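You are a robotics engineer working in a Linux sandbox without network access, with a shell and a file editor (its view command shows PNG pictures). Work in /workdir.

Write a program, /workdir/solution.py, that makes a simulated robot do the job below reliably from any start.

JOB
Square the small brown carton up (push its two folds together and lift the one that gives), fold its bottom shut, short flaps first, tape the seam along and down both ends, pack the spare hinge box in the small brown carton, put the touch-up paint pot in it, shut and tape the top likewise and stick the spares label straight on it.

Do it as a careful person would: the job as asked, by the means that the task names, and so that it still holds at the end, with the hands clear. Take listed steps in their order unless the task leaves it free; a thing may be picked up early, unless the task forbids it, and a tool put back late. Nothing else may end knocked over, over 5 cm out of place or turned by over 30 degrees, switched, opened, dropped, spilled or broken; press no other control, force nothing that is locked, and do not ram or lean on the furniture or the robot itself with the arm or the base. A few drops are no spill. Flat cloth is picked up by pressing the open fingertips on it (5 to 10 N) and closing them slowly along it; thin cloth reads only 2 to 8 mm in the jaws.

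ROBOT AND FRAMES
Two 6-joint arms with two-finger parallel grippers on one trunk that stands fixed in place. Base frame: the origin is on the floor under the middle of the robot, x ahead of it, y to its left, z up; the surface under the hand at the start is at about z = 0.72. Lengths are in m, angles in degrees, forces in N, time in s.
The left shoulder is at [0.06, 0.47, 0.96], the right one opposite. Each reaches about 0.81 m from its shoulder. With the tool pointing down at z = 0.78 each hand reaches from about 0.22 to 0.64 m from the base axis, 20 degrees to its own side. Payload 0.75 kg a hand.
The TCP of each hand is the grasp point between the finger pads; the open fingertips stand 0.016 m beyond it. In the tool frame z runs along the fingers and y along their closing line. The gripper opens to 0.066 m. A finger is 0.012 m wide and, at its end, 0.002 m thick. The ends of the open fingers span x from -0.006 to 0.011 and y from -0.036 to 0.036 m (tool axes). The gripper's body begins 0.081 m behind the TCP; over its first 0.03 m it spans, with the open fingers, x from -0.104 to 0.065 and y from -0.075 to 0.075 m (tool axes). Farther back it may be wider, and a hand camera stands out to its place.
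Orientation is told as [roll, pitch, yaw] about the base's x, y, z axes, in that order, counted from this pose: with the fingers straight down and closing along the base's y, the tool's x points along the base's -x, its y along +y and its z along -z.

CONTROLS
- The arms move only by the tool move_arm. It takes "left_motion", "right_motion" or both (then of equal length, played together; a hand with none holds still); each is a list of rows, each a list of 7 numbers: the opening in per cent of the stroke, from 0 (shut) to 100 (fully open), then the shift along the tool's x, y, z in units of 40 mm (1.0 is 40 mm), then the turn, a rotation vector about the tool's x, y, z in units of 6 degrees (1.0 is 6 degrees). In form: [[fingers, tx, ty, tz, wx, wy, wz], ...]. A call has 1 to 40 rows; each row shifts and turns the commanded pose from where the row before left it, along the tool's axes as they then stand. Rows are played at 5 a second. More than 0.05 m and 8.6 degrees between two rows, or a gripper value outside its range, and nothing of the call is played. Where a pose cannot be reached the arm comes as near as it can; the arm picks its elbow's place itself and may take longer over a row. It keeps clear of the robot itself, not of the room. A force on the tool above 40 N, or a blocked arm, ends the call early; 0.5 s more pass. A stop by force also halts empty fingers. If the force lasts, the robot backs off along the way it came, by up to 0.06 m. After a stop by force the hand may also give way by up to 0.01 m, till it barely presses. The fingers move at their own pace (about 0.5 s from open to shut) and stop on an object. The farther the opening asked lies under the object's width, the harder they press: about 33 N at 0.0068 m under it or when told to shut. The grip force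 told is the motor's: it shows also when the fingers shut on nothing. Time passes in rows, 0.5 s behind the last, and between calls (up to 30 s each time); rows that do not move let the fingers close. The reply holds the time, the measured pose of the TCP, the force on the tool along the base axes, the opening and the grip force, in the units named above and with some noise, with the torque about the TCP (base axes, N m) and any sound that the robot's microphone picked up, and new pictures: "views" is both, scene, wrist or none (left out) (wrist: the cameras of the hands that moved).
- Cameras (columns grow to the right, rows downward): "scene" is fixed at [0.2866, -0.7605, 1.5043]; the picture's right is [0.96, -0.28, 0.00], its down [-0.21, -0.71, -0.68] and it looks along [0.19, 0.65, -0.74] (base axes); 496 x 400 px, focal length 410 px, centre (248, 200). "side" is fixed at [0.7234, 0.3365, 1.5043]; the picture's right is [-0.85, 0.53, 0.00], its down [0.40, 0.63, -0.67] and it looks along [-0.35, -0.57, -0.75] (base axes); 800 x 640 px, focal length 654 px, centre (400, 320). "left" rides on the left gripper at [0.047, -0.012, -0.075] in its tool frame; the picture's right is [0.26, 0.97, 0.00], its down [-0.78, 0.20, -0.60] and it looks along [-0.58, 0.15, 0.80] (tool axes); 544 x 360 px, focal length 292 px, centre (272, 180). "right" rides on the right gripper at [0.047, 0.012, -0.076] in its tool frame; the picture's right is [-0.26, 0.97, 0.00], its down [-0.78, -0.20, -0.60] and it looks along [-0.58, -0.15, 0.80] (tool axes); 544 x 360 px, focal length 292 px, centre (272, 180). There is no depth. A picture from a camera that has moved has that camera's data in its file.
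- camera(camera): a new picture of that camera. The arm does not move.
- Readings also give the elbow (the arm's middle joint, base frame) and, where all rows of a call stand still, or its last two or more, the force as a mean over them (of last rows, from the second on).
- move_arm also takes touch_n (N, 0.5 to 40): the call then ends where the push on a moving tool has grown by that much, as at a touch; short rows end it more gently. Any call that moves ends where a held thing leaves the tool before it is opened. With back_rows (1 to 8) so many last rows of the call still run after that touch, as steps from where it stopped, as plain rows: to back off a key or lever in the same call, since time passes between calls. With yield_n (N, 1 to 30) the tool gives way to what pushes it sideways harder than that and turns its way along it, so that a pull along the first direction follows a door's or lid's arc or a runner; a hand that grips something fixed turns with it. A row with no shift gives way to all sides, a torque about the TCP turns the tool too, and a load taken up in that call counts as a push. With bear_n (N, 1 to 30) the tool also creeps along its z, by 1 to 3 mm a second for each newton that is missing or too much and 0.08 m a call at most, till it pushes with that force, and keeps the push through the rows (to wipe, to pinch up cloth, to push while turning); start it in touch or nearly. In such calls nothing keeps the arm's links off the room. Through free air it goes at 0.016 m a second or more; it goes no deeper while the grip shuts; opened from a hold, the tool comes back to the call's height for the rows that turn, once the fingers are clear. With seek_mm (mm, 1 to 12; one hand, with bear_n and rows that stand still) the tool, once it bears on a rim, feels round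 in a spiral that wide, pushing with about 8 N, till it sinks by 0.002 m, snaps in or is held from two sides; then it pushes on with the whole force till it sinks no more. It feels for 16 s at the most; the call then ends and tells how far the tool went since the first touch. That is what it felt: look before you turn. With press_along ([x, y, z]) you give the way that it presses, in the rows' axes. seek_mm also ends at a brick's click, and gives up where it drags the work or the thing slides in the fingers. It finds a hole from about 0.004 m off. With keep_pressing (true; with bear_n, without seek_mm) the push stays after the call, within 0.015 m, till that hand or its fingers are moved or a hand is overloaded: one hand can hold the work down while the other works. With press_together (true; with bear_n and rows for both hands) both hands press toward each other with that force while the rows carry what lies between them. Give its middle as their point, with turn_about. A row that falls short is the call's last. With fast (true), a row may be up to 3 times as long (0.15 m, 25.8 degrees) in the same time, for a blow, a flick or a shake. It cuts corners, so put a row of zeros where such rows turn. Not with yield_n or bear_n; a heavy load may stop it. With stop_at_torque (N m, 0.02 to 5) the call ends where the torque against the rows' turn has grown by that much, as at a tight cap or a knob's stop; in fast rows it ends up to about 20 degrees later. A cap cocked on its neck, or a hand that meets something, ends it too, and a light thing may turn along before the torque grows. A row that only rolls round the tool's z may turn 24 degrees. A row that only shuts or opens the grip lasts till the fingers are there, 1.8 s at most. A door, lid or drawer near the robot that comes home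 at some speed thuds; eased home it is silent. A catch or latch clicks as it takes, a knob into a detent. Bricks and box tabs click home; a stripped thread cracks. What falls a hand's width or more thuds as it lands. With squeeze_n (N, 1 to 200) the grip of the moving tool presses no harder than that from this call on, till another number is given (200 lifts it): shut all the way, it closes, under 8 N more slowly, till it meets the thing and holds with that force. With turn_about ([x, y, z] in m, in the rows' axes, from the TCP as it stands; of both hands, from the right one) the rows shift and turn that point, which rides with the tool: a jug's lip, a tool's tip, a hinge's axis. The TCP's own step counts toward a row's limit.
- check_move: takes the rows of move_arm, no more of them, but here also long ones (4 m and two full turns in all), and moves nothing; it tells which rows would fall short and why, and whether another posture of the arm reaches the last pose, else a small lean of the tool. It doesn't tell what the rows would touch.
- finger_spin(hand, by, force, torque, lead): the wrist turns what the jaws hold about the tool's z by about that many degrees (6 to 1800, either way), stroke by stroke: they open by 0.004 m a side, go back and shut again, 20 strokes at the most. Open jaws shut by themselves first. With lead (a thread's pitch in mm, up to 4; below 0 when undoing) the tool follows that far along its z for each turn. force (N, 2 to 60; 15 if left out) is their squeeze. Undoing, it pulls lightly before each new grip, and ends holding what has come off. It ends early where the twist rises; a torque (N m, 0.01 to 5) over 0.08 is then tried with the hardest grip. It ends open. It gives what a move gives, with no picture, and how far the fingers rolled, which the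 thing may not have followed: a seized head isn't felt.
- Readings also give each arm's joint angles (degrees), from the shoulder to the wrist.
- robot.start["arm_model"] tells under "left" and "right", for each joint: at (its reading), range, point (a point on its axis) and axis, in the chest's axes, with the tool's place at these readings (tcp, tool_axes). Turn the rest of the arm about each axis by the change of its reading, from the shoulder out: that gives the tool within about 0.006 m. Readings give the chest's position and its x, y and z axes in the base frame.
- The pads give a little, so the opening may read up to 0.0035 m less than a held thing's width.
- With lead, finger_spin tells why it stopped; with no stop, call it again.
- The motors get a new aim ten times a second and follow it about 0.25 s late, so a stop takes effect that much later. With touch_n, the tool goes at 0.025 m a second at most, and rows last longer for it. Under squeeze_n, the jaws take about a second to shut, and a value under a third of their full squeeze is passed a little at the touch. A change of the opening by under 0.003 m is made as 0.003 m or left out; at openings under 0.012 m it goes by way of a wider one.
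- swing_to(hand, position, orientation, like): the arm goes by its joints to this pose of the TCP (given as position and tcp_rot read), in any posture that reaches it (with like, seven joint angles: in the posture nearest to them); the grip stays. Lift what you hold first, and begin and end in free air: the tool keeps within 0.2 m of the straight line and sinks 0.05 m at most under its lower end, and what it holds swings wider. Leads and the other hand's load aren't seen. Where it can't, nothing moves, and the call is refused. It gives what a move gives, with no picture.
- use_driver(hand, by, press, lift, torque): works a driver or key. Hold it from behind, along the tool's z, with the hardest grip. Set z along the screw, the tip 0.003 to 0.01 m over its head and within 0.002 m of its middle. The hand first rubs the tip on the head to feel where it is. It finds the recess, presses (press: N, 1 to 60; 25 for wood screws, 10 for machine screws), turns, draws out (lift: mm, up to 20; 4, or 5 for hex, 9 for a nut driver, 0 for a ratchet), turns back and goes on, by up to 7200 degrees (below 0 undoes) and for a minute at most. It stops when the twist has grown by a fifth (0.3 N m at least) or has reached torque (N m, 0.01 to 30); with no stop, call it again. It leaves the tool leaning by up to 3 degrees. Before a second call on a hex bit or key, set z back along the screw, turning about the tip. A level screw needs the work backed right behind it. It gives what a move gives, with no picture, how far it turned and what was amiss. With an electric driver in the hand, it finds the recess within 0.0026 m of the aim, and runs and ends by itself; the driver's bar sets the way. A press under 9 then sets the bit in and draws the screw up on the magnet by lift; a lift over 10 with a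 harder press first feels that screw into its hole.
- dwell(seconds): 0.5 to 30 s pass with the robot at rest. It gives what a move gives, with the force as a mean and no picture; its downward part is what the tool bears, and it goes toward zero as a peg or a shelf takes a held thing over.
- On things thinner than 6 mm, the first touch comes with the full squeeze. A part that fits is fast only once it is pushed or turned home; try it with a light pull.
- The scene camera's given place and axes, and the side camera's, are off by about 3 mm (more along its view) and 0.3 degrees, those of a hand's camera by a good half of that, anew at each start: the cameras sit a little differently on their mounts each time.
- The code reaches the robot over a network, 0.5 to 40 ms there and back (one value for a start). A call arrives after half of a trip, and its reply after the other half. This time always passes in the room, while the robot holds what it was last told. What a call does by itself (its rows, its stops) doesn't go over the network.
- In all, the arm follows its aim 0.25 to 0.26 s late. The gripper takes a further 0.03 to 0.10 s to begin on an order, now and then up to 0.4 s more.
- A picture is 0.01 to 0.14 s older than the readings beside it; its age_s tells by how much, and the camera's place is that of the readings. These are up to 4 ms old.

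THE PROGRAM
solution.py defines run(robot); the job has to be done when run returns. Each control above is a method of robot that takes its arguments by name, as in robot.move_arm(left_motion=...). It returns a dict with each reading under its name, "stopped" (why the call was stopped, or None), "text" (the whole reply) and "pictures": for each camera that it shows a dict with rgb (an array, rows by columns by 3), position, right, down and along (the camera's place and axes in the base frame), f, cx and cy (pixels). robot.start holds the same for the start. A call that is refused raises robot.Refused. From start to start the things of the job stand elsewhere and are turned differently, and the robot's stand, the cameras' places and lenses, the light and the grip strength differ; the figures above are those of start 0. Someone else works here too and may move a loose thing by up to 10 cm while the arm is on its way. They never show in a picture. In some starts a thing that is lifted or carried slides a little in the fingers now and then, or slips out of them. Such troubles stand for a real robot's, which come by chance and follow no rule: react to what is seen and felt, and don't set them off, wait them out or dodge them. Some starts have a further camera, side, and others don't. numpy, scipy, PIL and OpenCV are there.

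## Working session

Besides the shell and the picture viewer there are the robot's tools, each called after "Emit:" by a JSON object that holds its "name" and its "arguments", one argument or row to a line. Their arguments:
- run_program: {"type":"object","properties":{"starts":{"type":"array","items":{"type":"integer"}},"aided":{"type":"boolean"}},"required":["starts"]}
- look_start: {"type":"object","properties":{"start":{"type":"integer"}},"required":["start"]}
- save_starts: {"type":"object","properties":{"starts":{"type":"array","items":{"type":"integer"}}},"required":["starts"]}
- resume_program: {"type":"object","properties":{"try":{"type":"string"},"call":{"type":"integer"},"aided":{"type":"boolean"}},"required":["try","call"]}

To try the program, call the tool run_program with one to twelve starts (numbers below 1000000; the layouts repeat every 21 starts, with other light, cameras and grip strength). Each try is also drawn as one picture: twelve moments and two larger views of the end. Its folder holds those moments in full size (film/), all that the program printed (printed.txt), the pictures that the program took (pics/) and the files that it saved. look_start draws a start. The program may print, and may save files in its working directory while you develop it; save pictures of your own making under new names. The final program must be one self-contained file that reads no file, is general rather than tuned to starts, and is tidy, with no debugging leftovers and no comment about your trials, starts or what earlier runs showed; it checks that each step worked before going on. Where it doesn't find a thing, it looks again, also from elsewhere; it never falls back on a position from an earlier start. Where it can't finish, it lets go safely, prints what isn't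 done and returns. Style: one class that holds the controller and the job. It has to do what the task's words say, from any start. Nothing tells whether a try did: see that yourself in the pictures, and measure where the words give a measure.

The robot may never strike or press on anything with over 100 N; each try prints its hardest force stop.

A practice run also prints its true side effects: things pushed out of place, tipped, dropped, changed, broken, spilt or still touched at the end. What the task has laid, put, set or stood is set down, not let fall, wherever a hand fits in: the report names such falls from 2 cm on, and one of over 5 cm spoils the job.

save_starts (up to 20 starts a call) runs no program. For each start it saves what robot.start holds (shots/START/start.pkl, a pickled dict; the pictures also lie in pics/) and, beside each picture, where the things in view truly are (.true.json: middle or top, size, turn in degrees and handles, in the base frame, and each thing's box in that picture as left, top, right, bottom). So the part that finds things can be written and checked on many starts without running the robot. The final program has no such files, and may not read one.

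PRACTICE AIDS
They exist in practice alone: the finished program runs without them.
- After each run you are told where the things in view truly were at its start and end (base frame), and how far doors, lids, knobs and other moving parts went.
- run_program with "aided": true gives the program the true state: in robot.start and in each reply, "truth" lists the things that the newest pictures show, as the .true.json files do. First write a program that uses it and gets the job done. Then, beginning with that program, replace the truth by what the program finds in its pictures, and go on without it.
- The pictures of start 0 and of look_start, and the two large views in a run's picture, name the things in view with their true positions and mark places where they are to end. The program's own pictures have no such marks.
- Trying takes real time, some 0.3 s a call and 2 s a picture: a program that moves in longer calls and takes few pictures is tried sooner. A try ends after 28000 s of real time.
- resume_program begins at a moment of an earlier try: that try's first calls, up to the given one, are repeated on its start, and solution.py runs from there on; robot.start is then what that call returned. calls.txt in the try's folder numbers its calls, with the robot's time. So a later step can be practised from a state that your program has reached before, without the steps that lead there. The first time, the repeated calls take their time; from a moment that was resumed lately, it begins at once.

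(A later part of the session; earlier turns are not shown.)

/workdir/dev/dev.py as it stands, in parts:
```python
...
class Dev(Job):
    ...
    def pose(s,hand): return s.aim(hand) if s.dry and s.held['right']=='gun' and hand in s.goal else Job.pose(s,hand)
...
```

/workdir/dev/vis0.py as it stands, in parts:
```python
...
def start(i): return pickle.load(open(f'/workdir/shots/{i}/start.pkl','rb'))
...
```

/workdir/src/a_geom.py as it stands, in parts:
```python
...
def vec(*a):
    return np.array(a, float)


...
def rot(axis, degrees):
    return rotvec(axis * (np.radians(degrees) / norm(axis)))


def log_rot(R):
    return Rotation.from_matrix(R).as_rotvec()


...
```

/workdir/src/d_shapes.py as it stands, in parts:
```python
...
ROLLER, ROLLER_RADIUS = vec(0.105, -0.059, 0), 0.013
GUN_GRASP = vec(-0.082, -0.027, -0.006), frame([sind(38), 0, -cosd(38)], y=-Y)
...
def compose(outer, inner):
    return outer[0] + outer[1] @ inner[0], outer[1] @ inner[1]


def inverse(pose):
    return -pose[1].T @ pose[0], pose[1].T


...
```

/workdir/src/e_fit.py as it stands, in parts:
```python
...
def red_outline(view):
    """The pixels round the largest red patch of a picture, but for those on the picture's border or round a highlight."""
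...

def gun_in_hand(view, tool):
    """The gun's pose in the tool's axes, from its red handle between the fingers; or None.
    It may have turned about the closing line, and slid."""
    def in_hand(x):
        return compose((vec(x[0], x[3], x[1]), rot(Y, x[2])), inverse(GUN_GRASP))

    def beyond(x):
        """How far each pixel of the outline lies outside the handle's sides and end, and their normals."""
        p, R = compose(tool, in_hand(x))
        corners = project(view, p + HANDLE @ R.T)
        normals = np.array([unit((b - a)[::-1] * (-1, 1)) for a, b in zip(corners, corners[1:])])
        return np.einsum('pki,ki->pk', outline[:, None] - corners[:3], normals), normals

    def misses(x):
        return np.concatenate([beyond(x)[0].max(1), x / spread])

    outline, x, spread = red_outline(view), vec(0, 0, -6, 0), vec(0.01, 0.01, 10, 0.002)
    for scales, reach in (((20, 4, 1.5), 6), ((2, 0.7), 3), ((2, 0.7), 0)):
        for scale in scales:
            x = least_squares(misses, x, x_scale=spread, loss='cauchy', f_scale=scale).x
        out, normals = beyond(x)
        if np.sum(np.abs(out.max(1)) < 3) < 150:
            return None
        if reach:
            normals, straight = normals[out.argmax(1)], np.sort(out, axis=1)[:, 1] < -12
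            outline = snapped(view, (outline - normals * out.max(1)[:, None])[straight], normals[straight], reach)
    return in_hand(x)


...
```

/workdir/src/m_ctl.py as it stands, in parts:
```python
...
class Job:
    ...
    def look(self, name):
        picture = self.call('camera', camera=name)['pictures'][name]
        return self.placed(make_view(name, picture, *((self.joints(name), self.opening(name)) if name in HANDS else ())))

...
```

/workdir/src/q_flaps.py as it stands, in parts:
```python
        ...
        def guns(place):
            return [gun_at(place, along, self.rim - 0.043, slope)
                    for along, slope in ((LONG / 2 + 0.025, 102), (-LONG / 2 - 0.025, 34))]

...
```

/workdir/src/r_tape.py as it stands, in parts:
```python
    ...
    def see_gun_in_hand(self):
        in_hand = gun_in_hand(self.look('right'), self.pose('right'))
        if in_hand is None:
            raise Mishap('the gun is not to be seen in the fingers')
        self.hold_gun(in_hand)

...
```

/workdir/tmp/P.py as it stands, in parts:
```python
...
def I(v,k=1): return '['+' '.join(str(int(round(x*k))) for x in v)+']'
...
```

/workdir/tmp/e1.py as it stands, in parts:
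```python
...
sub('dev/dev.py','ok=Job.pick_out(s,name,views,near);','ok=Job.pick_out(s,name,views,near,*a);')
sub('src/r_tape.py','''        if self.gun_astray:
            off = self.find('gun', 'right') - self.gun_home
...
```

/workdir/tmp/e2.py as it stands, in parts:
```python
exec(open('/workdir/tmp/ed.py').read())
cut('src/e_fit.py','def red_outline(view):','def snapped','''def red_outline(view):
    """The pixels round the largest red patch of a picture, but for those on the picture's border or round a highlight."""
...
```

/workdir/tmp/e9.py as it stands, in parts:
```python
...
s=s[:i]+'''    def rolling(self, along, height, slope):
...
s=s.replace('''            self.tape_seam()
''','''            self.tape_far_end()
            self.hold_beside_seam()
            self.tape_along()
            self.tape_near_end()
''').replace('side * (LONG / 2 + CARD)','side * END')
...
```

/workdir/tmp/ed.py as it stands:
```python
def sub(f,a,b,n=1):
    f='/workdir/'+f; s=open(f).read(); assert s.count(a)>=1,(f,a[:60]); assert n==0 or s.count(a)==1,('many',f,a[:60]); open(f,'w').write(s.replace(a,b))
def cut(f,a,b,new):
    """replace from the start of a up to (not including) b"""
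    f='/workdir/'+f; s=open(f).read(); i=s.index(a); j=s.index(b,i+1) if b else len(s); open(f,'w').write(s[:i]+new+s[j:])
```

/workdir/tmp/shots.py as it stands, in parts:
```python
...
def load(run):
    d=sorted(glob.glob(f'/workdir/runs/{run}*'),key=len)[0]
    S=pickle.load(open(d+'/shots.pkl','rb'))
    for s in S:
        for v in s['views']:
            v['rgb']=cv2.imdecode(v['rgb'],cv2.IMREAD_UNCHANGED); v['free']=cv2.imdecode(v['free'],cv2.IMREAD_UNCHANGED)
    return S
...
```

```bash
cd /workdir; cat > tmp/e3.py <<'EOF'
exec(open('/workdir/tmp/ed.py').read())
sub('src/e_fit.py','''def gun_in_hand(view, tool):
    """The gun's pose in the tool's axes, from its red handle between the fingers; or None.
    It may have turned about the closing line, and slid."""
    def in_hand(x):
        return compose((vec(x[0], x[3], x[1]), rot(Y, x[2])), inverse(GUN_GRASP))
''','''def gun_in_hand(view, tool, before):
    """The gun's pose in the tool's axes, from its red handle between the fingers; or None.
    It may have slid, and have sunk about the closing line from its pose before."""
    def in_hand(x):
        return compose((vec(x[0], x[3], x[1]), rot(Y, -x[2])), inverse(GUN_GRASP))
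''')
sub('src/e_fit.py','''    outline, x, spread = red_outline(view), vec(0, 0, -6, 0), vec(0.01, 0.01, 10, 0.002)
''','''    sunk = min(-np.degrees(log_rot(before[1] @ GUN_GRASP[1]))[1], 17)
    bounds = (-1, -1, sunk, -1), (1, 1, 19, 1)
    outline, x, spread = red_outline(view), vec(0, 0, sunk + 1, 0), vec(0.01, 0.01, 10, 0.002)
''')
sub('src/e_fit.py','x = least_squares(misses, x, x_scale=spread,','x = least_squares(misses, x, bounds=bounds, x_scale=spread,')
sub('src/r_tape.py',"gun_in_hand(self.look('right'), self.pose('right'))","gun_in_hand(self.look('right'), self.pose('right'), self.in_hand)")
EOF
python3 tmp/e3.py; cat > tmp/t30.py <<'EOF'
exec(open('/workdir/tmp/P.py').read())
ang=lambda h:np.degrees(np.arcsin(h[1][2,0]))
D=pickle.load(open('/workdir/tmp/guns.pkl','rb')); out=[]
for a,b in zip(D,D[1:]):
    if 0<b['n']-a['n']<12 and a['run']==b['run']:
        ea=gun_in_hand(a['views'][0],a['tool'],inverse(GUN_GRASP)); eb=gun_in_hand(b['views'][0],b['tool'],ea)
        rl=lambda h,g:I(h[1].T@(g[0]+g[1]@ROLLER-h[0]-h[1]@ROLLER),1000)
        out.append(f"{a['run'][9:]} {ang(a['h']):.0f} {ang(ea)-ang(a['h']):+.1f} {ang(eb)-ang(b['h']):+.1f} "+rl(b['h'],eb))
print(' | '.join(out))
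EOF
python3 tmp/t30.py; grep -h "gun closed" -c runs/084_start1/trace.txt; python3 - <<'EOF'
exec(open('/workdir/tmp/P.py').read())
ang=lambda h:np.degrees(np.arcsin(h[1][2,0]))
for r in ('084_start1','084_start7','084_start11','084_start15','084_start16','084_start17'):
    print([(round(ang(s['got']),1),round(ang(s['in_hand']),1)) for s in load(r) if s['kind']=='gun closed'])
EOF
```

```text
0 52 -0.0 +0.4 [-1 1 -1] | 4 52 -0.8 -0.8 [-1 -1 6] | 4 52 -1.4 -1.4 [-2 -2 9] | 4 54 -1.3 +0.1 [-2 -2 3] | 6 53 -0.7 -0.2 [1 -2 6] | 6 40 -1.1 -0.6 [1 -1 10] | 10 40 -0.3 -0.0 [0 -1 3] | 10 40 -0.1 +0.2 [1 -1 2] | 12 51 -0.7 +0.3 [0 0 -4] | 12 51 -0.5 -0.2 [-1 1 -2] | 13 52 -0.7 +0.3 [-4 -4 0] | 13 51 +0.1 +0.3 [-2 0 -1] | 14 52 -1.0 -0.2 [-3 0 3] | 14 50 -1.0 +0.1 [-3 -1 2] | 8 52 -1.0 +0.1 [-1 2 -5] | 8 48 +0.1 -0.1 [-1 1 -5] | 8 51 -0.6 -0.1 [-1 -1 -5] | 8 49 +0.6 +0.2 [0 2 -6] | 9 42 -0.9 -1.5 [1 0 6] | 9 42 -0.9 -0.9 [1 0 4] | 1 40 -1.0 -1.4 [-1 -1 6] | 1 38 -0.1 -0.3 [0 -1 2] | 1 40 -0.7 -2.2 [0 -1 8] | 1 38 -0.3 +0.2 [-1 -3 0] | 11 50 -0.6 -0.1 [-3 0 -3] | 11 51 -0.5 +0.2 [-2 1 -4] | 15 41 -1.5 -1.6 [1 2 3] | 15 38 +0.0 -0.3 [1 1 -1] | 16 51 +0.4 +0.7 [-1 -1 3] | 16 51 -0.1 +0.5 [-2 -1 6] | 17 51 -0.5 +0.4 [1 0 -1] | 17 54 -1.0 -0.1 [1 1 -1] | 7 45 -0.6 +0.1 [0 -1 6] | 7 52 -1.3 +0.1 [1 -1 4]
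0
[(np.float64(37.7), np.float64(37.7)), (np.float64(38.2), np.float64(38.2)), (np.float64(38.0), np.float64(38.0)), (np.float64(38.1), np.float64(38.1))]
[(np.float64(38.0), np.float64(37.9)), (np.float64(38.0), np.float64(37.9))]
[(np.float64(38.1), np.float64(38.2)), (np.float64(38.3), np.float64(38.3))]
[(np.float64(38.2), np.float64(38.2)), (np.float64(37.9), np.float64(37.9))]
[(np.float64(37.6), np.float64(37.5)), (np.float64(38.1), np.float64(38.1))]
[(np.float64(37.8), np.float64(37.8)), (np.float64(38.0), np.float64(38.0)), (np.float64(38.3), np.float64(38.3))]
```

```bash
cd /workdir; sed -i 's/sunk = min(-np.degrees(log_rot(before\[1\] @ GUN_GRASP\[1\]))\[1\], 17)/sunk = min(0.5 - np.degrees(log_rot(before[1] @ GUN_GRASP[1]))[1], 17)/' src/e_fit.py; python3 tmp/t30.py | tr '|' '\n' | awk '{a+=$3;b+=$4;if($4<m)m=$4;if($4>M)M=$4}END{print a/NR,b/NR,m,M}'; cat tmp/tails.py; grep -h " tape " runs/084_start{7,11,15,16,17}/trace.txt | awk '{printf "%s ",$4} NR%12==0{print ""}'
```

```text
-0.544118 0.123529 -1.6 +1.2
#!/usr/bin/env python3
"""tails.py run [n ...] : rectified near wall / top / far wall at each tape check"""
exec(open('/workdir/tmp/P.py').read())
import re,glob
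def rect(v,origin,ex,ey,w,h,res=.001):
    u,vv=np.meshgrid(np.arange(w),np.arange(h))
    P=origin+u[...,None]*ex*res+vv[...,None]*ey*res
    px=project(v,P.reshape(-1,3)).reshape(h,w,2).astype(np.float32)
    return cv2.remap(v['rgb'],px,None,cv2.INTER_LINEAR)
rows=[]
for run in sys.argv[1:]:
    run,*ns=run.split(':')
    d=glob.glob(f'/workdir/runs/{run}*')[0]
    checks={}
    for l in open(d+'/trace.txt'):
        m=re.match(r'#(\d+) tape (\S+) (\S+)',l)
        if m: checks.setdefault(int(m[1]),[]).append(m[3])
    for s in load(d.split('/')[-1]):
        if s['kind']=='carton' and s['n'] in checks and len(checks[s['n']])==7 and (not ns or str(s['n']) in ns):
            t=true_carton(s['T']); pl,rim=t['place'],t['rim']; a,b=axes(pl); ims=[]
            for origin,ex,ey,w,h,nrm in ((at(pl,-LONG/2-CARD,.06,rim+.01),-b,-Z,120,110,-a),(at(pl,-.135,.055,rim+.003),a,-b,270,110,Z),(at(pl,LONG/2+CARD,-.06,rim+.01),b,-Z,120,110,a)):
                c=origin+ex*w/2000+ey*h/2000
                v=max(s['views'],key=lambda v:nrm@unit(v['p']-c)/norm(v['p']-c))
                ims.append(rect(v,origin,ex,ey,w,h))
            im=np.hstack(ims); im=np.clip(im*(150/np.percentile(im,80)),0,255).astype(np.uint8)
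            cv2.putText(im,f"{run[4:]} #{s['n']} "+' '.join(checks[s['n']][i] for i in (0,1,6)),(125,12),0,.4,(255,255,255),1)
            rows.append(im)
if len(rows)%2: rows.append(rows[0]*0)
im=np.vstack([np.hstack(rows[i:i+2]) for i in range(0,len(rows),2)])
from PIL import Image
Image.fromarray(cv2.resize(im,None,fx=1.4,fy=1.4,interpolation=cv2.INTER_CUBIC)).save('/workdir/tmp/m.png')
1.15 0.95 1.09 0.96 1.04 0.89 1.06 0.95 0.96 0.99 0.91 0.96 
1.01 1.06 1.0 0.94 0.99 0.91 1.01 1.03 0.84 0.71 0.89 0.62 
0.97 0.91 0.97 0.9 0.94 0.89 0.96 0.91 0.94 1.07 0.92 1.04 
0.97 0.94 0.98 0.94 0.94 0.94 0.93 0.95 0.91 0.65 0.87 0.66 
0.98 1.16 0.99 0.92 0.99 0.92 0.99 0.79 0.84 1.04 0.83 1.04 
1.04 1.15 0.99 0.96 0.96 0.93 0.98 1.08 0.94 0.96 0.88 0.87 
0.94 0.94 0.95 0.9 0.96 0.9 0.96 0.96 0.9 1.17 0.88 0.92 
0.96 0.97 0.95 0.93 0.95 0.93 0.93 1.03 0.88 0.73 0.83 0.69 
0.94 0.95 1.02 0.88 0.99 0.87 0.97 0.9 0.9 1.02 0.87 0.98 
1.02 0.95 0.99 0.91 1.01 0.91 0.97 1.0 0.92 0.82 0.87 0.71 
```

```bash
cd /workdir; sed -i "s/len(checks\[s\['n'\]\])==7/len(checks[s['n']])==12/; s/for i in (0,1,6)/for i in (0,10,11)/; s#d=glob.glob(f'/workdir/runs/{run}\*')\[0\]#d=sorted(glob.glob(f'/workdir/runs/{run}*'),key=len)[0]#" tmp/tails.py; python3 tmp/tails.py 084_start1 084_start7 084_start11 084_start15 084_start16 084_start17
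```

```text
(no output)
```

View /workdir/tmp/m.png

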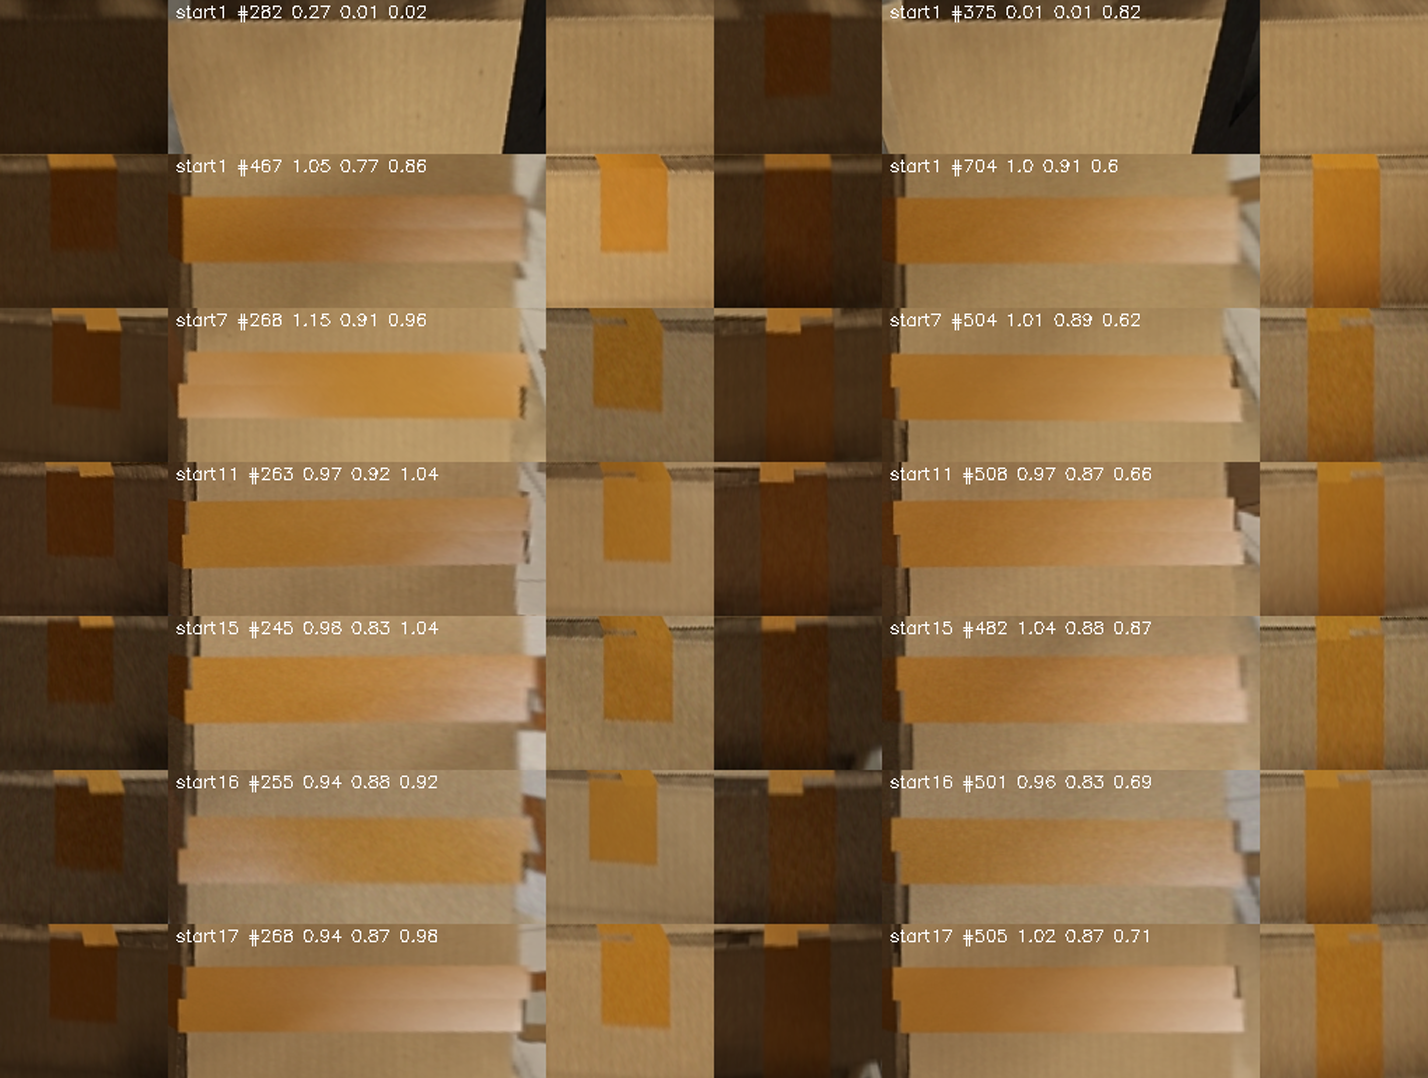

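```bash
cd /workdir; for r in 084_start1 084_start7 084_start16 079_start9; do echo $r; grep -oE "^#[0-9]+ [a-z_]+:[0-9]+ C\[[^]]*\] -?[0-9]+ t[0-9]+ w[0-9]+" runs/$r/trace.txt | awk '{split($2,a,":"); w=$NF; if(w!=l) printf "%s %s %s; ",$1,a[1],w; l=w}' | sed 's/.*w135;//' | cut -c1-1300; echo; done; grep -h "left wall turns" runs/07[89]*/*.txt 2>/dev/null | head -2; ls runs/084_start1
```

```text
084_start1
 #105 bend_square w105; #106 bend_square w92; #107 bend_square w91; #116 slide w89; #117 slide w88; #130 pinch_and_turn w89; #131 pinch_and_turn w90; #132 pinch_and_turn w89; #134 pinch_and_turn w88; #150 turn_by_flaps w86; #161 fold_short_flaps w87; #162 fold_short_flaps w86; #163 fold_short_flaps w88; #169 fold_short_flaps w87; #172 fold_short_flaps w88; #259 tape_near_end w90; #355 tape_near_end w92; #360 tape_near_end w91; #378 fold_long_flap w90; 

084_start7
 #83 bend_square w104; #84 bend_square w92; #85 bend_square w91; #98 pinch_and_turn w90; #100 pinch_and_turn w88; #101 pinch_and_turn w89; #102 pinch_and_turn w90; #119 grip_flaps w89; #120 turn_by_flaps w88; #121 turn_by_flaps w82; #146 fold_short_flaps w86; #147 fold_short_flaps w84; #148 fold_short_flaps w87; #149 fold_short_flaps w86; #152 fold_short_flaps w87; #153 fold_short_flaps w88; #154 fold_short_flaps w85; #156 fold_short_flaps w87; #157 fold_short_flaps w88; 

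084_start16
 #82 bend_square w104; #83 bend_square w92; #84 bend_square w91; #93 slide w89; #105 pinch_and_turn w90; #107 pinch_and_turn w89; #110 pinch_and_turn w88; #111 pinch_and_turn w89; #112 pinch_and_turn w88; #136 fold_short_flaps w87; #137 fold_short_flaps w88; #141 fold_short_flaps w87; #142 fold_short_flaps w88; #145 fold_short_flaps w87; #146 fold_short_flaps w88; 

079_start9
 #82 bend_square w104; #83 bend_square w92; #84 bend_square w91; #96 pinch_and_turn w90; #99 pinch_and_turn w89; #100 pinch_and_turn w90; #131 fold_short_flaps w89; #133 fold_short_flaps w90; #138 fold_short_flaps w85; #140 fold_short_flaps w87; #141 fold_short_flaps w88; 

calls.txt
film
film.png
pics
printed.txt
shots.pkl
solution.py
states.pkl
trace.txt
```

```bash
cd /workdir; cat src/a_geom.py src/c_body.py; cat src/[a-y]_*.py > tmp/plain.py; python3 - <<'EOF'
import ast,re
s=open('/workdir/tmp/plain.py').read(); t=ast.parse(s)
names=[n.name for n in ast.walk(t) if isinstance(n,(ast.FunctionDef,))]+[x.id for n in t.body if isinstance(n,ast.Assign) for tg in n.targets for x in ast.walk(tg) if isinstance(x,ast.Name)]
print([n for n in names if len(re.findall(r'\b'+n+r'\b',s))<2])
print([(i+1,len(l)) for i,l in enumerate(s.split('\n')) if len(l)>120].__len__(), max(map(len,s.split('\n'))))
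EOF
```

```text
"""Make up, pack, tape and label the small brown carton with two arms."""
import itertools
from contextlib import suppress

import cv2
import numpy as np
from scipy.optimize import least_squares
from scipy.spatial.transform import Rotation

HANDS = ('left', 'right')
X, Y, Z = np.eye(3)
TABLE = 0.72


# ---------------------------------------------------------------- geometry

def vec(*a):
    return np.array(a, float)


def norm(v):
    return float(np.linalg.norm(v))


def unit(v):
    v = np.asarray(v, float)
    return v / np.linalg.norm(v)


def cosd(a):
    return np.cos(np.radians(a))


def sind(a):
    return np.sin(np.radians(a))


def wrap(a, period=360.0):
    return (a + period / 2) % period - period / 2


def heading(v):
    return float(np.degrees(np.arctan2(v[1], v[0])))


def rotvec(v):
    """Rotation matrix of a rotation vector in radians."""
    return cv2.Rodrigues(np.asarray(v, float))[0]


def rot(axis, degrees):
    return rotvec(axis * (np.radians(degrees) / norm(axis)))


def log_rot(R):
    return Rotation.from_matrix(R).as_rotvec()


def angle_between(Ra, Rb):
    return float(np.degrees(np.arccos(np.clip((np.sum(Ra * Rb) - 1) / 2, -1, 1))))


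def between(a, b, share):
    """The pose at a share of the straight way from pose a to pose b."""
    return a[0] + (b[0] - a[0]) * share, a[1] @ rotvec(log_rot(a[1].T @ b[1]) * share)


def frame(z, x=None, y=None):
    """Axes with the given z, and x or y as near to the given direction as can be."""
    z = unit(z)
    if y is None:
        x = unit(np.asarray(x, float) - z * np.dot(x, z))
        return np.column_stack([x, np.cross(z, x), z])
    y = unit(np.asarray(y, float) - z * np.dot(y, z))
    return np.column_stack([np.cross(y, z), y, z])


# -------------------------------------------------------------------- arms

DOWN = np.diag([-1.0, 1.0, -1.0])
SHOULDER = {'left': vec(0.06, 0.47, 0.96), 'right': vec(0.06, -0.47, 0.96)}
JOINT_SIGN = {'left': vec(-1, 1, 1, -1, 1, -1), 'right': vec(1, 1, 1, 1, 1, 1)}
JOINT_LOW = vec(-175, -104, 2, -175, -105, -175)
JOINT_HIGH = vec(175, 70, 178, 175, 126, 175)
UPPER_ARM = vec(0.0595, 0, 0.3)
FOREARM = 0.3
WRIST_TO_TCP = 0.1998
TIP = 0.016
CAMERA_MOUNT = {
    'left': (vec(0.0468, -0.0124, -0.0753), frame([-0.577, 0.153, 0.802], x=[0.256, 0.967, 0])),
    'right': (vec(0.0468, 0.0124, -0.0757), frame([-0.577, -0.153, 0.802], x=[-0.256, 0.967, 0])),
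}


def links(hand, q, error=None):
    """TCP, tool axes, elbow and wrist at the joint readings q.

    error: joint offsets (degrees), shift (mm) and tilt (degrees) of the arm's foot, link lengths (mm).
    """
    shoulder, upper, forearm, R = SHOULDER[hand], UPPER_ARM, FOREARM, np.eye(3)
    if error is not None:
        q = q + error[:6]
        shoulder = shoulder + error[6:9] * 1e-3
        R = rotvec(np.radians([error[9], error[10], 0]))
        upper, forearm = upper + vec(error[11], 0, error[12]) * 1e-3, forearm + error[13] * 1e-3
    q = np.asarray(q, float) * JOINT_SIGN[hand]
    R = R @ rot(Z, q[0]) @ rot(Y, q[1])
    elbow = shoulder + R @ upper
    R = R @ rot(Y, q[2])
    wrist = elbow + R[:, 2] * forearm
    R = R @ rot(Z, q[3]) @ rot(Y, q[4]) @ rot(Z, q[5])
    return wrist + R[:, 2] * WRIST_TO_TCP, R, elbow, wrist


def fk(hand, q, error=None):
    return links(hand, q, error)[:2]


def corrected(hand, q, error, p, R):
    """The true pose of something on the tool that the motors read as (p, R)."""
    (p_read, R_read), (p_true, R_true) = fk(hand, q), fk(hand, q, error)
    turn = R_true @ R_read.T
    return p_true + turn @ (p - p_read), turn @ R


def ik_all(hand, p, R):
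    """Both wrist postures for a pose (elbow up); none where it is out of reach."""
    w = p - R[:, 2] * WRIST_TO_TCP - SHOULDER[hand]
    upper = norm(UPPER_ARM)
    lean = np.degrees(np.arctan2(UPPER_ARM[0], UPPER_ARM[2]))
    c = (w @ w - upper ** 2 - FOREARM ** 2) / (2 * upper * FOREARM)
    if abs(c) > 1:
        return []
    bend = np.degrees(np.arccos(c))
    q1, q3 = heading(w), bend + lean
    q2 = np.degrees(np.arctan2(np.hypot(w[0], w[1]), w[2])
                    - np.arctan2(FOREARM * sind(bend), upper + FOREARM * cosd(bend))) - lean
    M = (rot(Z, q1) @ rot(Y, q2 + q3)).T @ R
    q5 = np.degrees(np.arccos(np.clip(M[2, 2], -1, 1)))
    q4, q6 = heading(M[:, 2]), heading([-M[2, 0], M[2, 1]])
    return [vec(q1, q2, q3, q4, q5, q6) * JOINT_SIGN[hand],
            vec(q1, q2, q3, wrap(q4 + 180), -q5, wrap(q6 + 180)) * JOINT_SIGN[hand]]


def ik(hand, p, R, near, error):
    """The joint readings, in the posture nearest to near, that truly bring the tool to a pose; or None."""
    aim_p, aim_R, q = p, R, near + error[:6]
    for _ in range(3):
        choices = ik_all(hand, aim_p, aim_R)
        if not choices:
            return None
        q = min(choices, key=lambda c: np.abs(c - q).sum())
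        got_p, got_R = fk(hand, q - error[:6], error)
        aim_p, aim_R = aim_p + p - got_p, R @ got_R.T @ aim_R
    return q - error[:6]


def joint_torques(hand, q, force, point):
    """The torques with which the joints exert a force at a point given in the tool's axes."""
    def place(angles):
        p, R = fk(hand, angles)
        return p + R @ point
    here = place(q)
    return np.array([(place(q + e * 0.01) - here) @ force for e in np.eye(6)]) / np.radians(0.01)


def elbow_bend(hand, pose):
    """How far the elbow is bent at a pose. A nearly straight arm cannot press: its friction reads as a high force."""
    return next((q[2] for q in ik_all(hand, *pose)), 0.0)


def joint_margin(q):
    return min((q - JOINT_LOW).min(), (JOINT_HIGH - q).min())




# ------------------------------------------------------------------ clearance

def hand_balls(opening):
    """Balls (x, y, z, radius) in the tool's axes that cover the gripper."""
    balls = [(0.047, 0, -0.08, 0.028), (-0.07, 0, -0.135, 0.048), (0, 0, -0.15, 0.045), (0, 0, -0.2, 0.05),
             (0, 0, -0.095, 0.035)]
    for side in (1, -1):
        y = side * opening / 2
        balls += [(0, y + side * 0.002, 0.011, 0.006), (0, y + side * 0.007, -0.008, 0.013),
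                  (0, y + side * 0.014, -0.04, 0.024), (0, side * 0.05, -0.09, 0.035)]
    return np.array(balls)


def arm_balls(hand, q, error, on_tool):
    p, R, elbow, wrist = links(hand, q, error)
    forearm = [(*(wrist + (elbow - wrist) * k), 0.048) for k in (0.25, 0.5, 0.75, 1.0)]
    return np.vstack([np.column_stack([p + on_tool[:, :3] @ R.T, on_tool[:, 3]]), forearm])


def block(centre, size, yaw=0.0):
    """An obstacle: its middle, its half sizes and its axes."""
    return np.asarray(centre, float), np.asarray(size, float) / 2, rot(Z, yaw)


def gap_to_blocks(balls, blocks):
    gap = 1.0
    for centre, half, R in blocks:
        d = np.abs((balls[:, :3] - centre) @ R) - half
        gap = min(gap, (np.linalg.norm(np.maximum(d, 0), axis=1) + np.minimum(d.max(1), 0) - balls[:, 3]).min())
    return gap


def gap_between(a, b):
    return (np.linalg.norm(a[:, None, :3] - b[None, :, :3], axis=2) - a[:, None, 3] - b[None, :, 3]).min()


# The table, the robot's plinth, its two arm columns and the mast between them.
FIXTURES = [block((0.5, 0, TABLE - 0.5), (3, 3, 1)), block((-0.025, 0, 0.73), (0.4, 1.3, 0.2)),
            block((0.06, 0.47, 0.9), (0.11, 0.11, 0.2)), block((0.06, -0.47, 0.9), (0.11, 0.11, 0.2)),
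            block((-0.21, 0, 1.2), (0.08, 0.08, 0.9))]
['__init__']
37 140
```

```bash
cd /workdir; python3 - <<'EOF'
import pickle,glob,numpy as np
S=set()
for f in glob.glob('shots/*/start.pkl'):
    s=pickle.load(open(f,'rb')); m=s['arm_model']
    S.add(str((np.round(s['chest position'],2)+0).tolist())+str(np.round(m['left']['joints'][0]['point'] if 'joints' in m['left'] else 0,2)))
print(len(glob.glob('shots/*/start.pkl')),S)
EOF
for f in src/*.py; do awk -v f=$f 'length>120{print f":"NR": "$0}' $f; done
```

```text
20 {'[0.0, 0.0, 0.96]0'}
src/b_cam.py:4: FINGER = np.array([(x, y, z) for xs, ys, z in (((-0.006, 0.008), (0, 0.004), 0.018), ((-0.025, 0.024), (0.003, 0.028), -0.045),
src/d_shapes.py:106: SIZES = {'box': (0.085, 0.052, 0.042), 'box on its side': (0.085, 0.042, 0.052), 'box on its end': (0.042, 0.052, 0.085),
src/e_fit.py:117:     return np.vstack([edges[:, 0, 2], edges[:, 1:, 2:].reshape(-1, 2, 3), edges[:, 1:, 1][~seam], edges[:, 1:, 0][folded]]), panels
src/e_fit.py:171:     'feeder': joined(sheet_of((-0.038, -0.057, 0.075), X * 0.076, Y * 0.114), cuboid((0, 0.028, 0.036), (0.11, 0.11, 0.072))),
src/e_fit.py:200:     """The pixels round the largest red patch of a picture, but for those on the picture's border or round a highlight."""
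src/m_ctl.py:163:             row = {hand: ik(hand, *between(*line, share), rows[-1][hand], self.error[hand][6:]) for hand, line in lines.items()}
src/m_ctl.py:180:         return min(min(joint_margin(q), 2 + abs(q[4]), 75 - np.abs(q - last).max()) for last, q in zip([q] + path, path))
src/m_ctl.py:187:             raise Mishap(f'the {hand} hand cannot reach {np.round(poses[0][0], 3)} {[(round(r), q.round()) for r, q in choices]}')
src/m_ctl.py:198:                 choices.append((merit + freedom + 600 * min(gap, 0.01) + 200 * min(self.clearance(hand, q), 0.02), q, way))
src/m_ctl.py:223:                 raise Mishap(f'a pose is out of reach {[(h, p[0].round(3), rows[-2][h].round()) for h, p in to.items()]}')
src/m_ctl.py:229:         torques = sum(joint_torques(hand, q, Z * weight, centre) for weight, centre in (UNBORNE, self.load[hand]) if weight)
src/m_ctl.py:433:         return self.placed(make_view(name, picture, *((self.joints(name), self.opening(name)) if name in HANDS else ())))
src/n_find.py:102:         quality = fit([self.look(hand)], lambda x: shape_at(self.lie[name], x), place, (0.008, 0.008, 0), (0.004, 0.004, 2))[1]
src/n_find.py:109:             return carton_shape(lying_panels(x[:3], x[3]) if self.lying else standing_panels(x[:3], self.rim, self.flaps, x[3]))
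src/p_square.py:15:         return fingertip(at(place, -0.01, across, height), frame(b * sind(tilt) - Z * cosd(tilt), x=-a), y=0.034 * finger)
src/p_square.py:19:         return self.straddle(place, -LONG / 2 - radius * cosd(rise) - 0.001, CARD + radius * sind(rise) - 0.0005, tilt, -1)
src/p_square.py:33:             return {'left': fingertip(at(place, -0.02, 0.085, 0.008 + up), leaning(turn @ vec(-0.6, 1, 0), 22), x=0.005),
src/p_square.py:90:         arc = [shifted(self.lifter(place, 0.166, rise, tilt), level) for rise, tilt in ((35, 32), (50, 28), (65, 22), (78, 16))]
src/p_square.py:95:         self.move(0.4, right=[self.lifter(place, SHORT, 14), self.lifter(place, 0.195, 10)], push=dict(left=-Z * 4, right=b * 0))
src/p_square.py:104:             return self.straddle(place, -LONG / 2 - radius * cosd(rise) - 0.002 * sind(rise), radius * sind(rise), tilt, -1)
src/p_square.py:116:         self.move(0.15, left=[self.backstop(place, 0.007, 0.003), self.backstop(place, 0.02, 0.025)], push=dict(left=b * 0))
src/p_square.py:156:             return {hand: fingertip(at(place, height=height) + out * sign * (half + off), leaning(out * sign, 42), x=-0.005)
src/q_flaps.py:6:         return at(place, along, side * (SHORT / 2 + 0.0005 - radius * sind(fold)), self.rim + 0.001 + radius * cosd(fold))
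src/q_flaps.py:12:         return self.on_flap(place, side, -side * spread, 0.069, self.flaps[1 + side]), frame(-Z * cosd(lean) - a * sind(lean), x=-a)
src/q_flaps.py:32:                 np.vstack([placed_balls(gun, GUN_BALLS), balls_at(compose(gun, GUN_GRASP), 0.02)]) for gun in guns(place)]
src/q_flaps.py:46:             stops = [{hand: shifted(self.flap_grip(hand, place, spread), Z * 0.008) for hand in HANDS} for place in places]
src/q_flaps.py:89:         point = self.on_flap(self.place, side, -0.02 if side > 0 else 0.03, np.interp(fold, [0, 90], [0.068, 0.062]), fold)
src/q_flaps.py:125:         self.move(0.7, left=[self.folding(1, 70), self.folding(1, 40), shifted(self.folding(1, 30), Z * 0.04 + b * 0.02)],
src/q_flaps.py:129:         self.move(0.6, right=[self.folding(-1, 70), shifted(self.folding(-1, 70), (Z - b) * 0.06)], push=dict(right=b * 0))
src/r_tape.py:123:         steep = next((slope for slope in (104, 101, 98) if elbow_bend('right', self.rolling(wall, -0.03, slope)) > 70), 95)
src/r_tape.py:206:         shows = [self.taped_at(side * along) for along in (0.02, 0.05, 0.08, 0.11, END + 0.013, END + 0.035) for side in (1, -1)]
src/s_pack.py:7:         return [block(at(self.place, x * (LONG / 2 + 0.2), y * (SHORT / 2 + 0.2), height / 2), (0.4, 0.4, height), self.place[2])
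src/s_pack.py:17:         q, way = self.best_way('right', ways, FIXTURES + (self.carton_sides() if inside else self.obstacles(name)), like)
src/s_pack.py:42:         for toward, tilt in itertools.product((a, -a, b, -b) if self.lie[name] == 'pot' else (a, -a), (-45, -35, 0, 12, 24, 35, 45)):
src/s_pack.py:48:         spot = self.roomiest(self.spare_place, lambda p: [np.array([(*at(p, height=0.03), 0.06)])], (-0.03, 0, 0.03), (0, 0.03, 0.06), (0,))
src/s_pack.py:50:         ways = [(0, [(point + Z * up, rot(Z, turn) @ rot(b, -rise) @ R) for up in (0.08, 0)]) for turn in range(0, 360, 30)]
src/s_pack.py:108:             choices += [(min(self.room('left', q, way[1:]), 20) + 100 * min(self.clearance('left', q), 0.05), q, way, self.flip)
```

```bash
cd /workdir; cat dry.py; cp -r src old/src_084
```

```text
#!/usr/bin/env python3
"""dry.py [start] : run solution.py against a kinematic stand-in (no physics) to catch reach errors"""
import sys,pickle,base64,os,numpy as np,importlib.util,glob,json
from scipy.spatial.transform import Rotation
sp=importlib.util.spec_from_file_location('sol','/workdir/solution.py'); S=importlib.util.module_from_spec(sp); sp.loader.exec_module(S)
os.chdir('/workdir/tmp')
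class R:
    class Refused(Exception): pass
    def __init__(s):
        i=int(sys.argv[1]) if len(sys.argv)>1 else 10
        st=pickle.load(open(f'/workdir/shots/{i}/start.pkl','rb')); s.pics=st['pictures']; s.g={}
        s.q={h:np.delete(np.array(st[h+'_joint angles']),2) for h in S.HANDS}
        T={}
        if getattr(S,'STATE',None):
            d=pickle.loads(base64.b64decode(S.STATE)); s.q={h:d['goal'][h].copy() for h in S.HANDS}; s.cmd=dict(d['command'])
        else:
            s.cmd={h:S.fk(h,s.q[h]) for h in S.HANDS}
            for f in glob.glob(f'/workdir/shots/{i}/pics/*.true.json'):
                for t in json.load(open(f))['things']: T[t['name']]=t
            if 'small brown carton' not in T:
                w=T['small brown carton left wall']; ax=-np.array(w['axis']); p=np.array(w['centre'])-.035*np.cross([0,0,1],ax)
                T['small brown carton']=dict(name='small brown carton',centre=list(p),yaw=S.heading(ax)-90,tilt=0)
            T.setdefault('red tape gun',dict(name='red tape gun',centre=[.47,-.58,.749],yaw=0))
            T.setdefault('carton leaflet',dict(name='carton leaflet',centre=[.68,-.2,.85],yaw=-90))
        s.T=list(T.values()); s.t=0; s.start=s.reply(); s.start['pictures']=s.pics
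    def reply(s):
        r=dict(stopped=None,text='time_s: 0',truth=s.T,pictures={},time_s=s.t)
        for h in S.HANDS:
            p,Rm=S.fk(h,s.q[h]); r[h+'_position']=list(p); r[h+'_tcp_rot']=list(Rotation.from_matrix(Rm@S.DOWN).as_euler('xyz',degrees=True))
            r[h+'_joint angles']=list(np.insert(s.q[h],2,0)); r[h+'_opening']=s.g.get(h,.02); r[h+'_wrist_force']=[0,0,0]; r[h+'_torque']=[0,0,0]
        return r
    def move_arm(s,**k):
        for h in S.HANDS:
            for row in k.get(h+'_motion') or []:
                p,Rm=s.cmd[h]; s.cmd[h]=p,Rm=p+Rm@np.array(row[1:4])*.04,Rm@S.rotvec(np.radians(np.array(row[4:])*6))
                c=S.ik_all(h,p,Rm)
                if c: s.q[h]=min(c,key=lambda q:np.abs(q-s.q[h]).sum())-S.joint_torques(h,s.q[h],S.Z*6,-S.Z*.14)/S.STIFFNESS
        s.t+=.5+.2*max(len(k.get(h+'_motion') or []) for h in S.HANDS)
        for h in S.HANDS:
            if k.get(h+'_motion'):
                import traceback; names=[f.name for f in traceback.extract_stack()]
                s.g[h]=max(k[h+'_motion'][-1][0]*.00066,.0217 if 'take_gun' in names else .052 if 'pack' in names else .003)
        return s.reply()
    def swing_to(s,hand,position,orientation,like):
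        s.q[hand]=np.delete(np.array(like),2); s.cmd[hand]=S.fk(hand,s.q[hand]); s.t+=2; print('swing_to',hand,s.q[hand].round()); return s.reply()
    def camera(s,camera): r=s.reply(); r['pictures']={camera:s.pics[camera]}; return r
    def dwell(s,seconds): return s.reply()
S.run(R())
```

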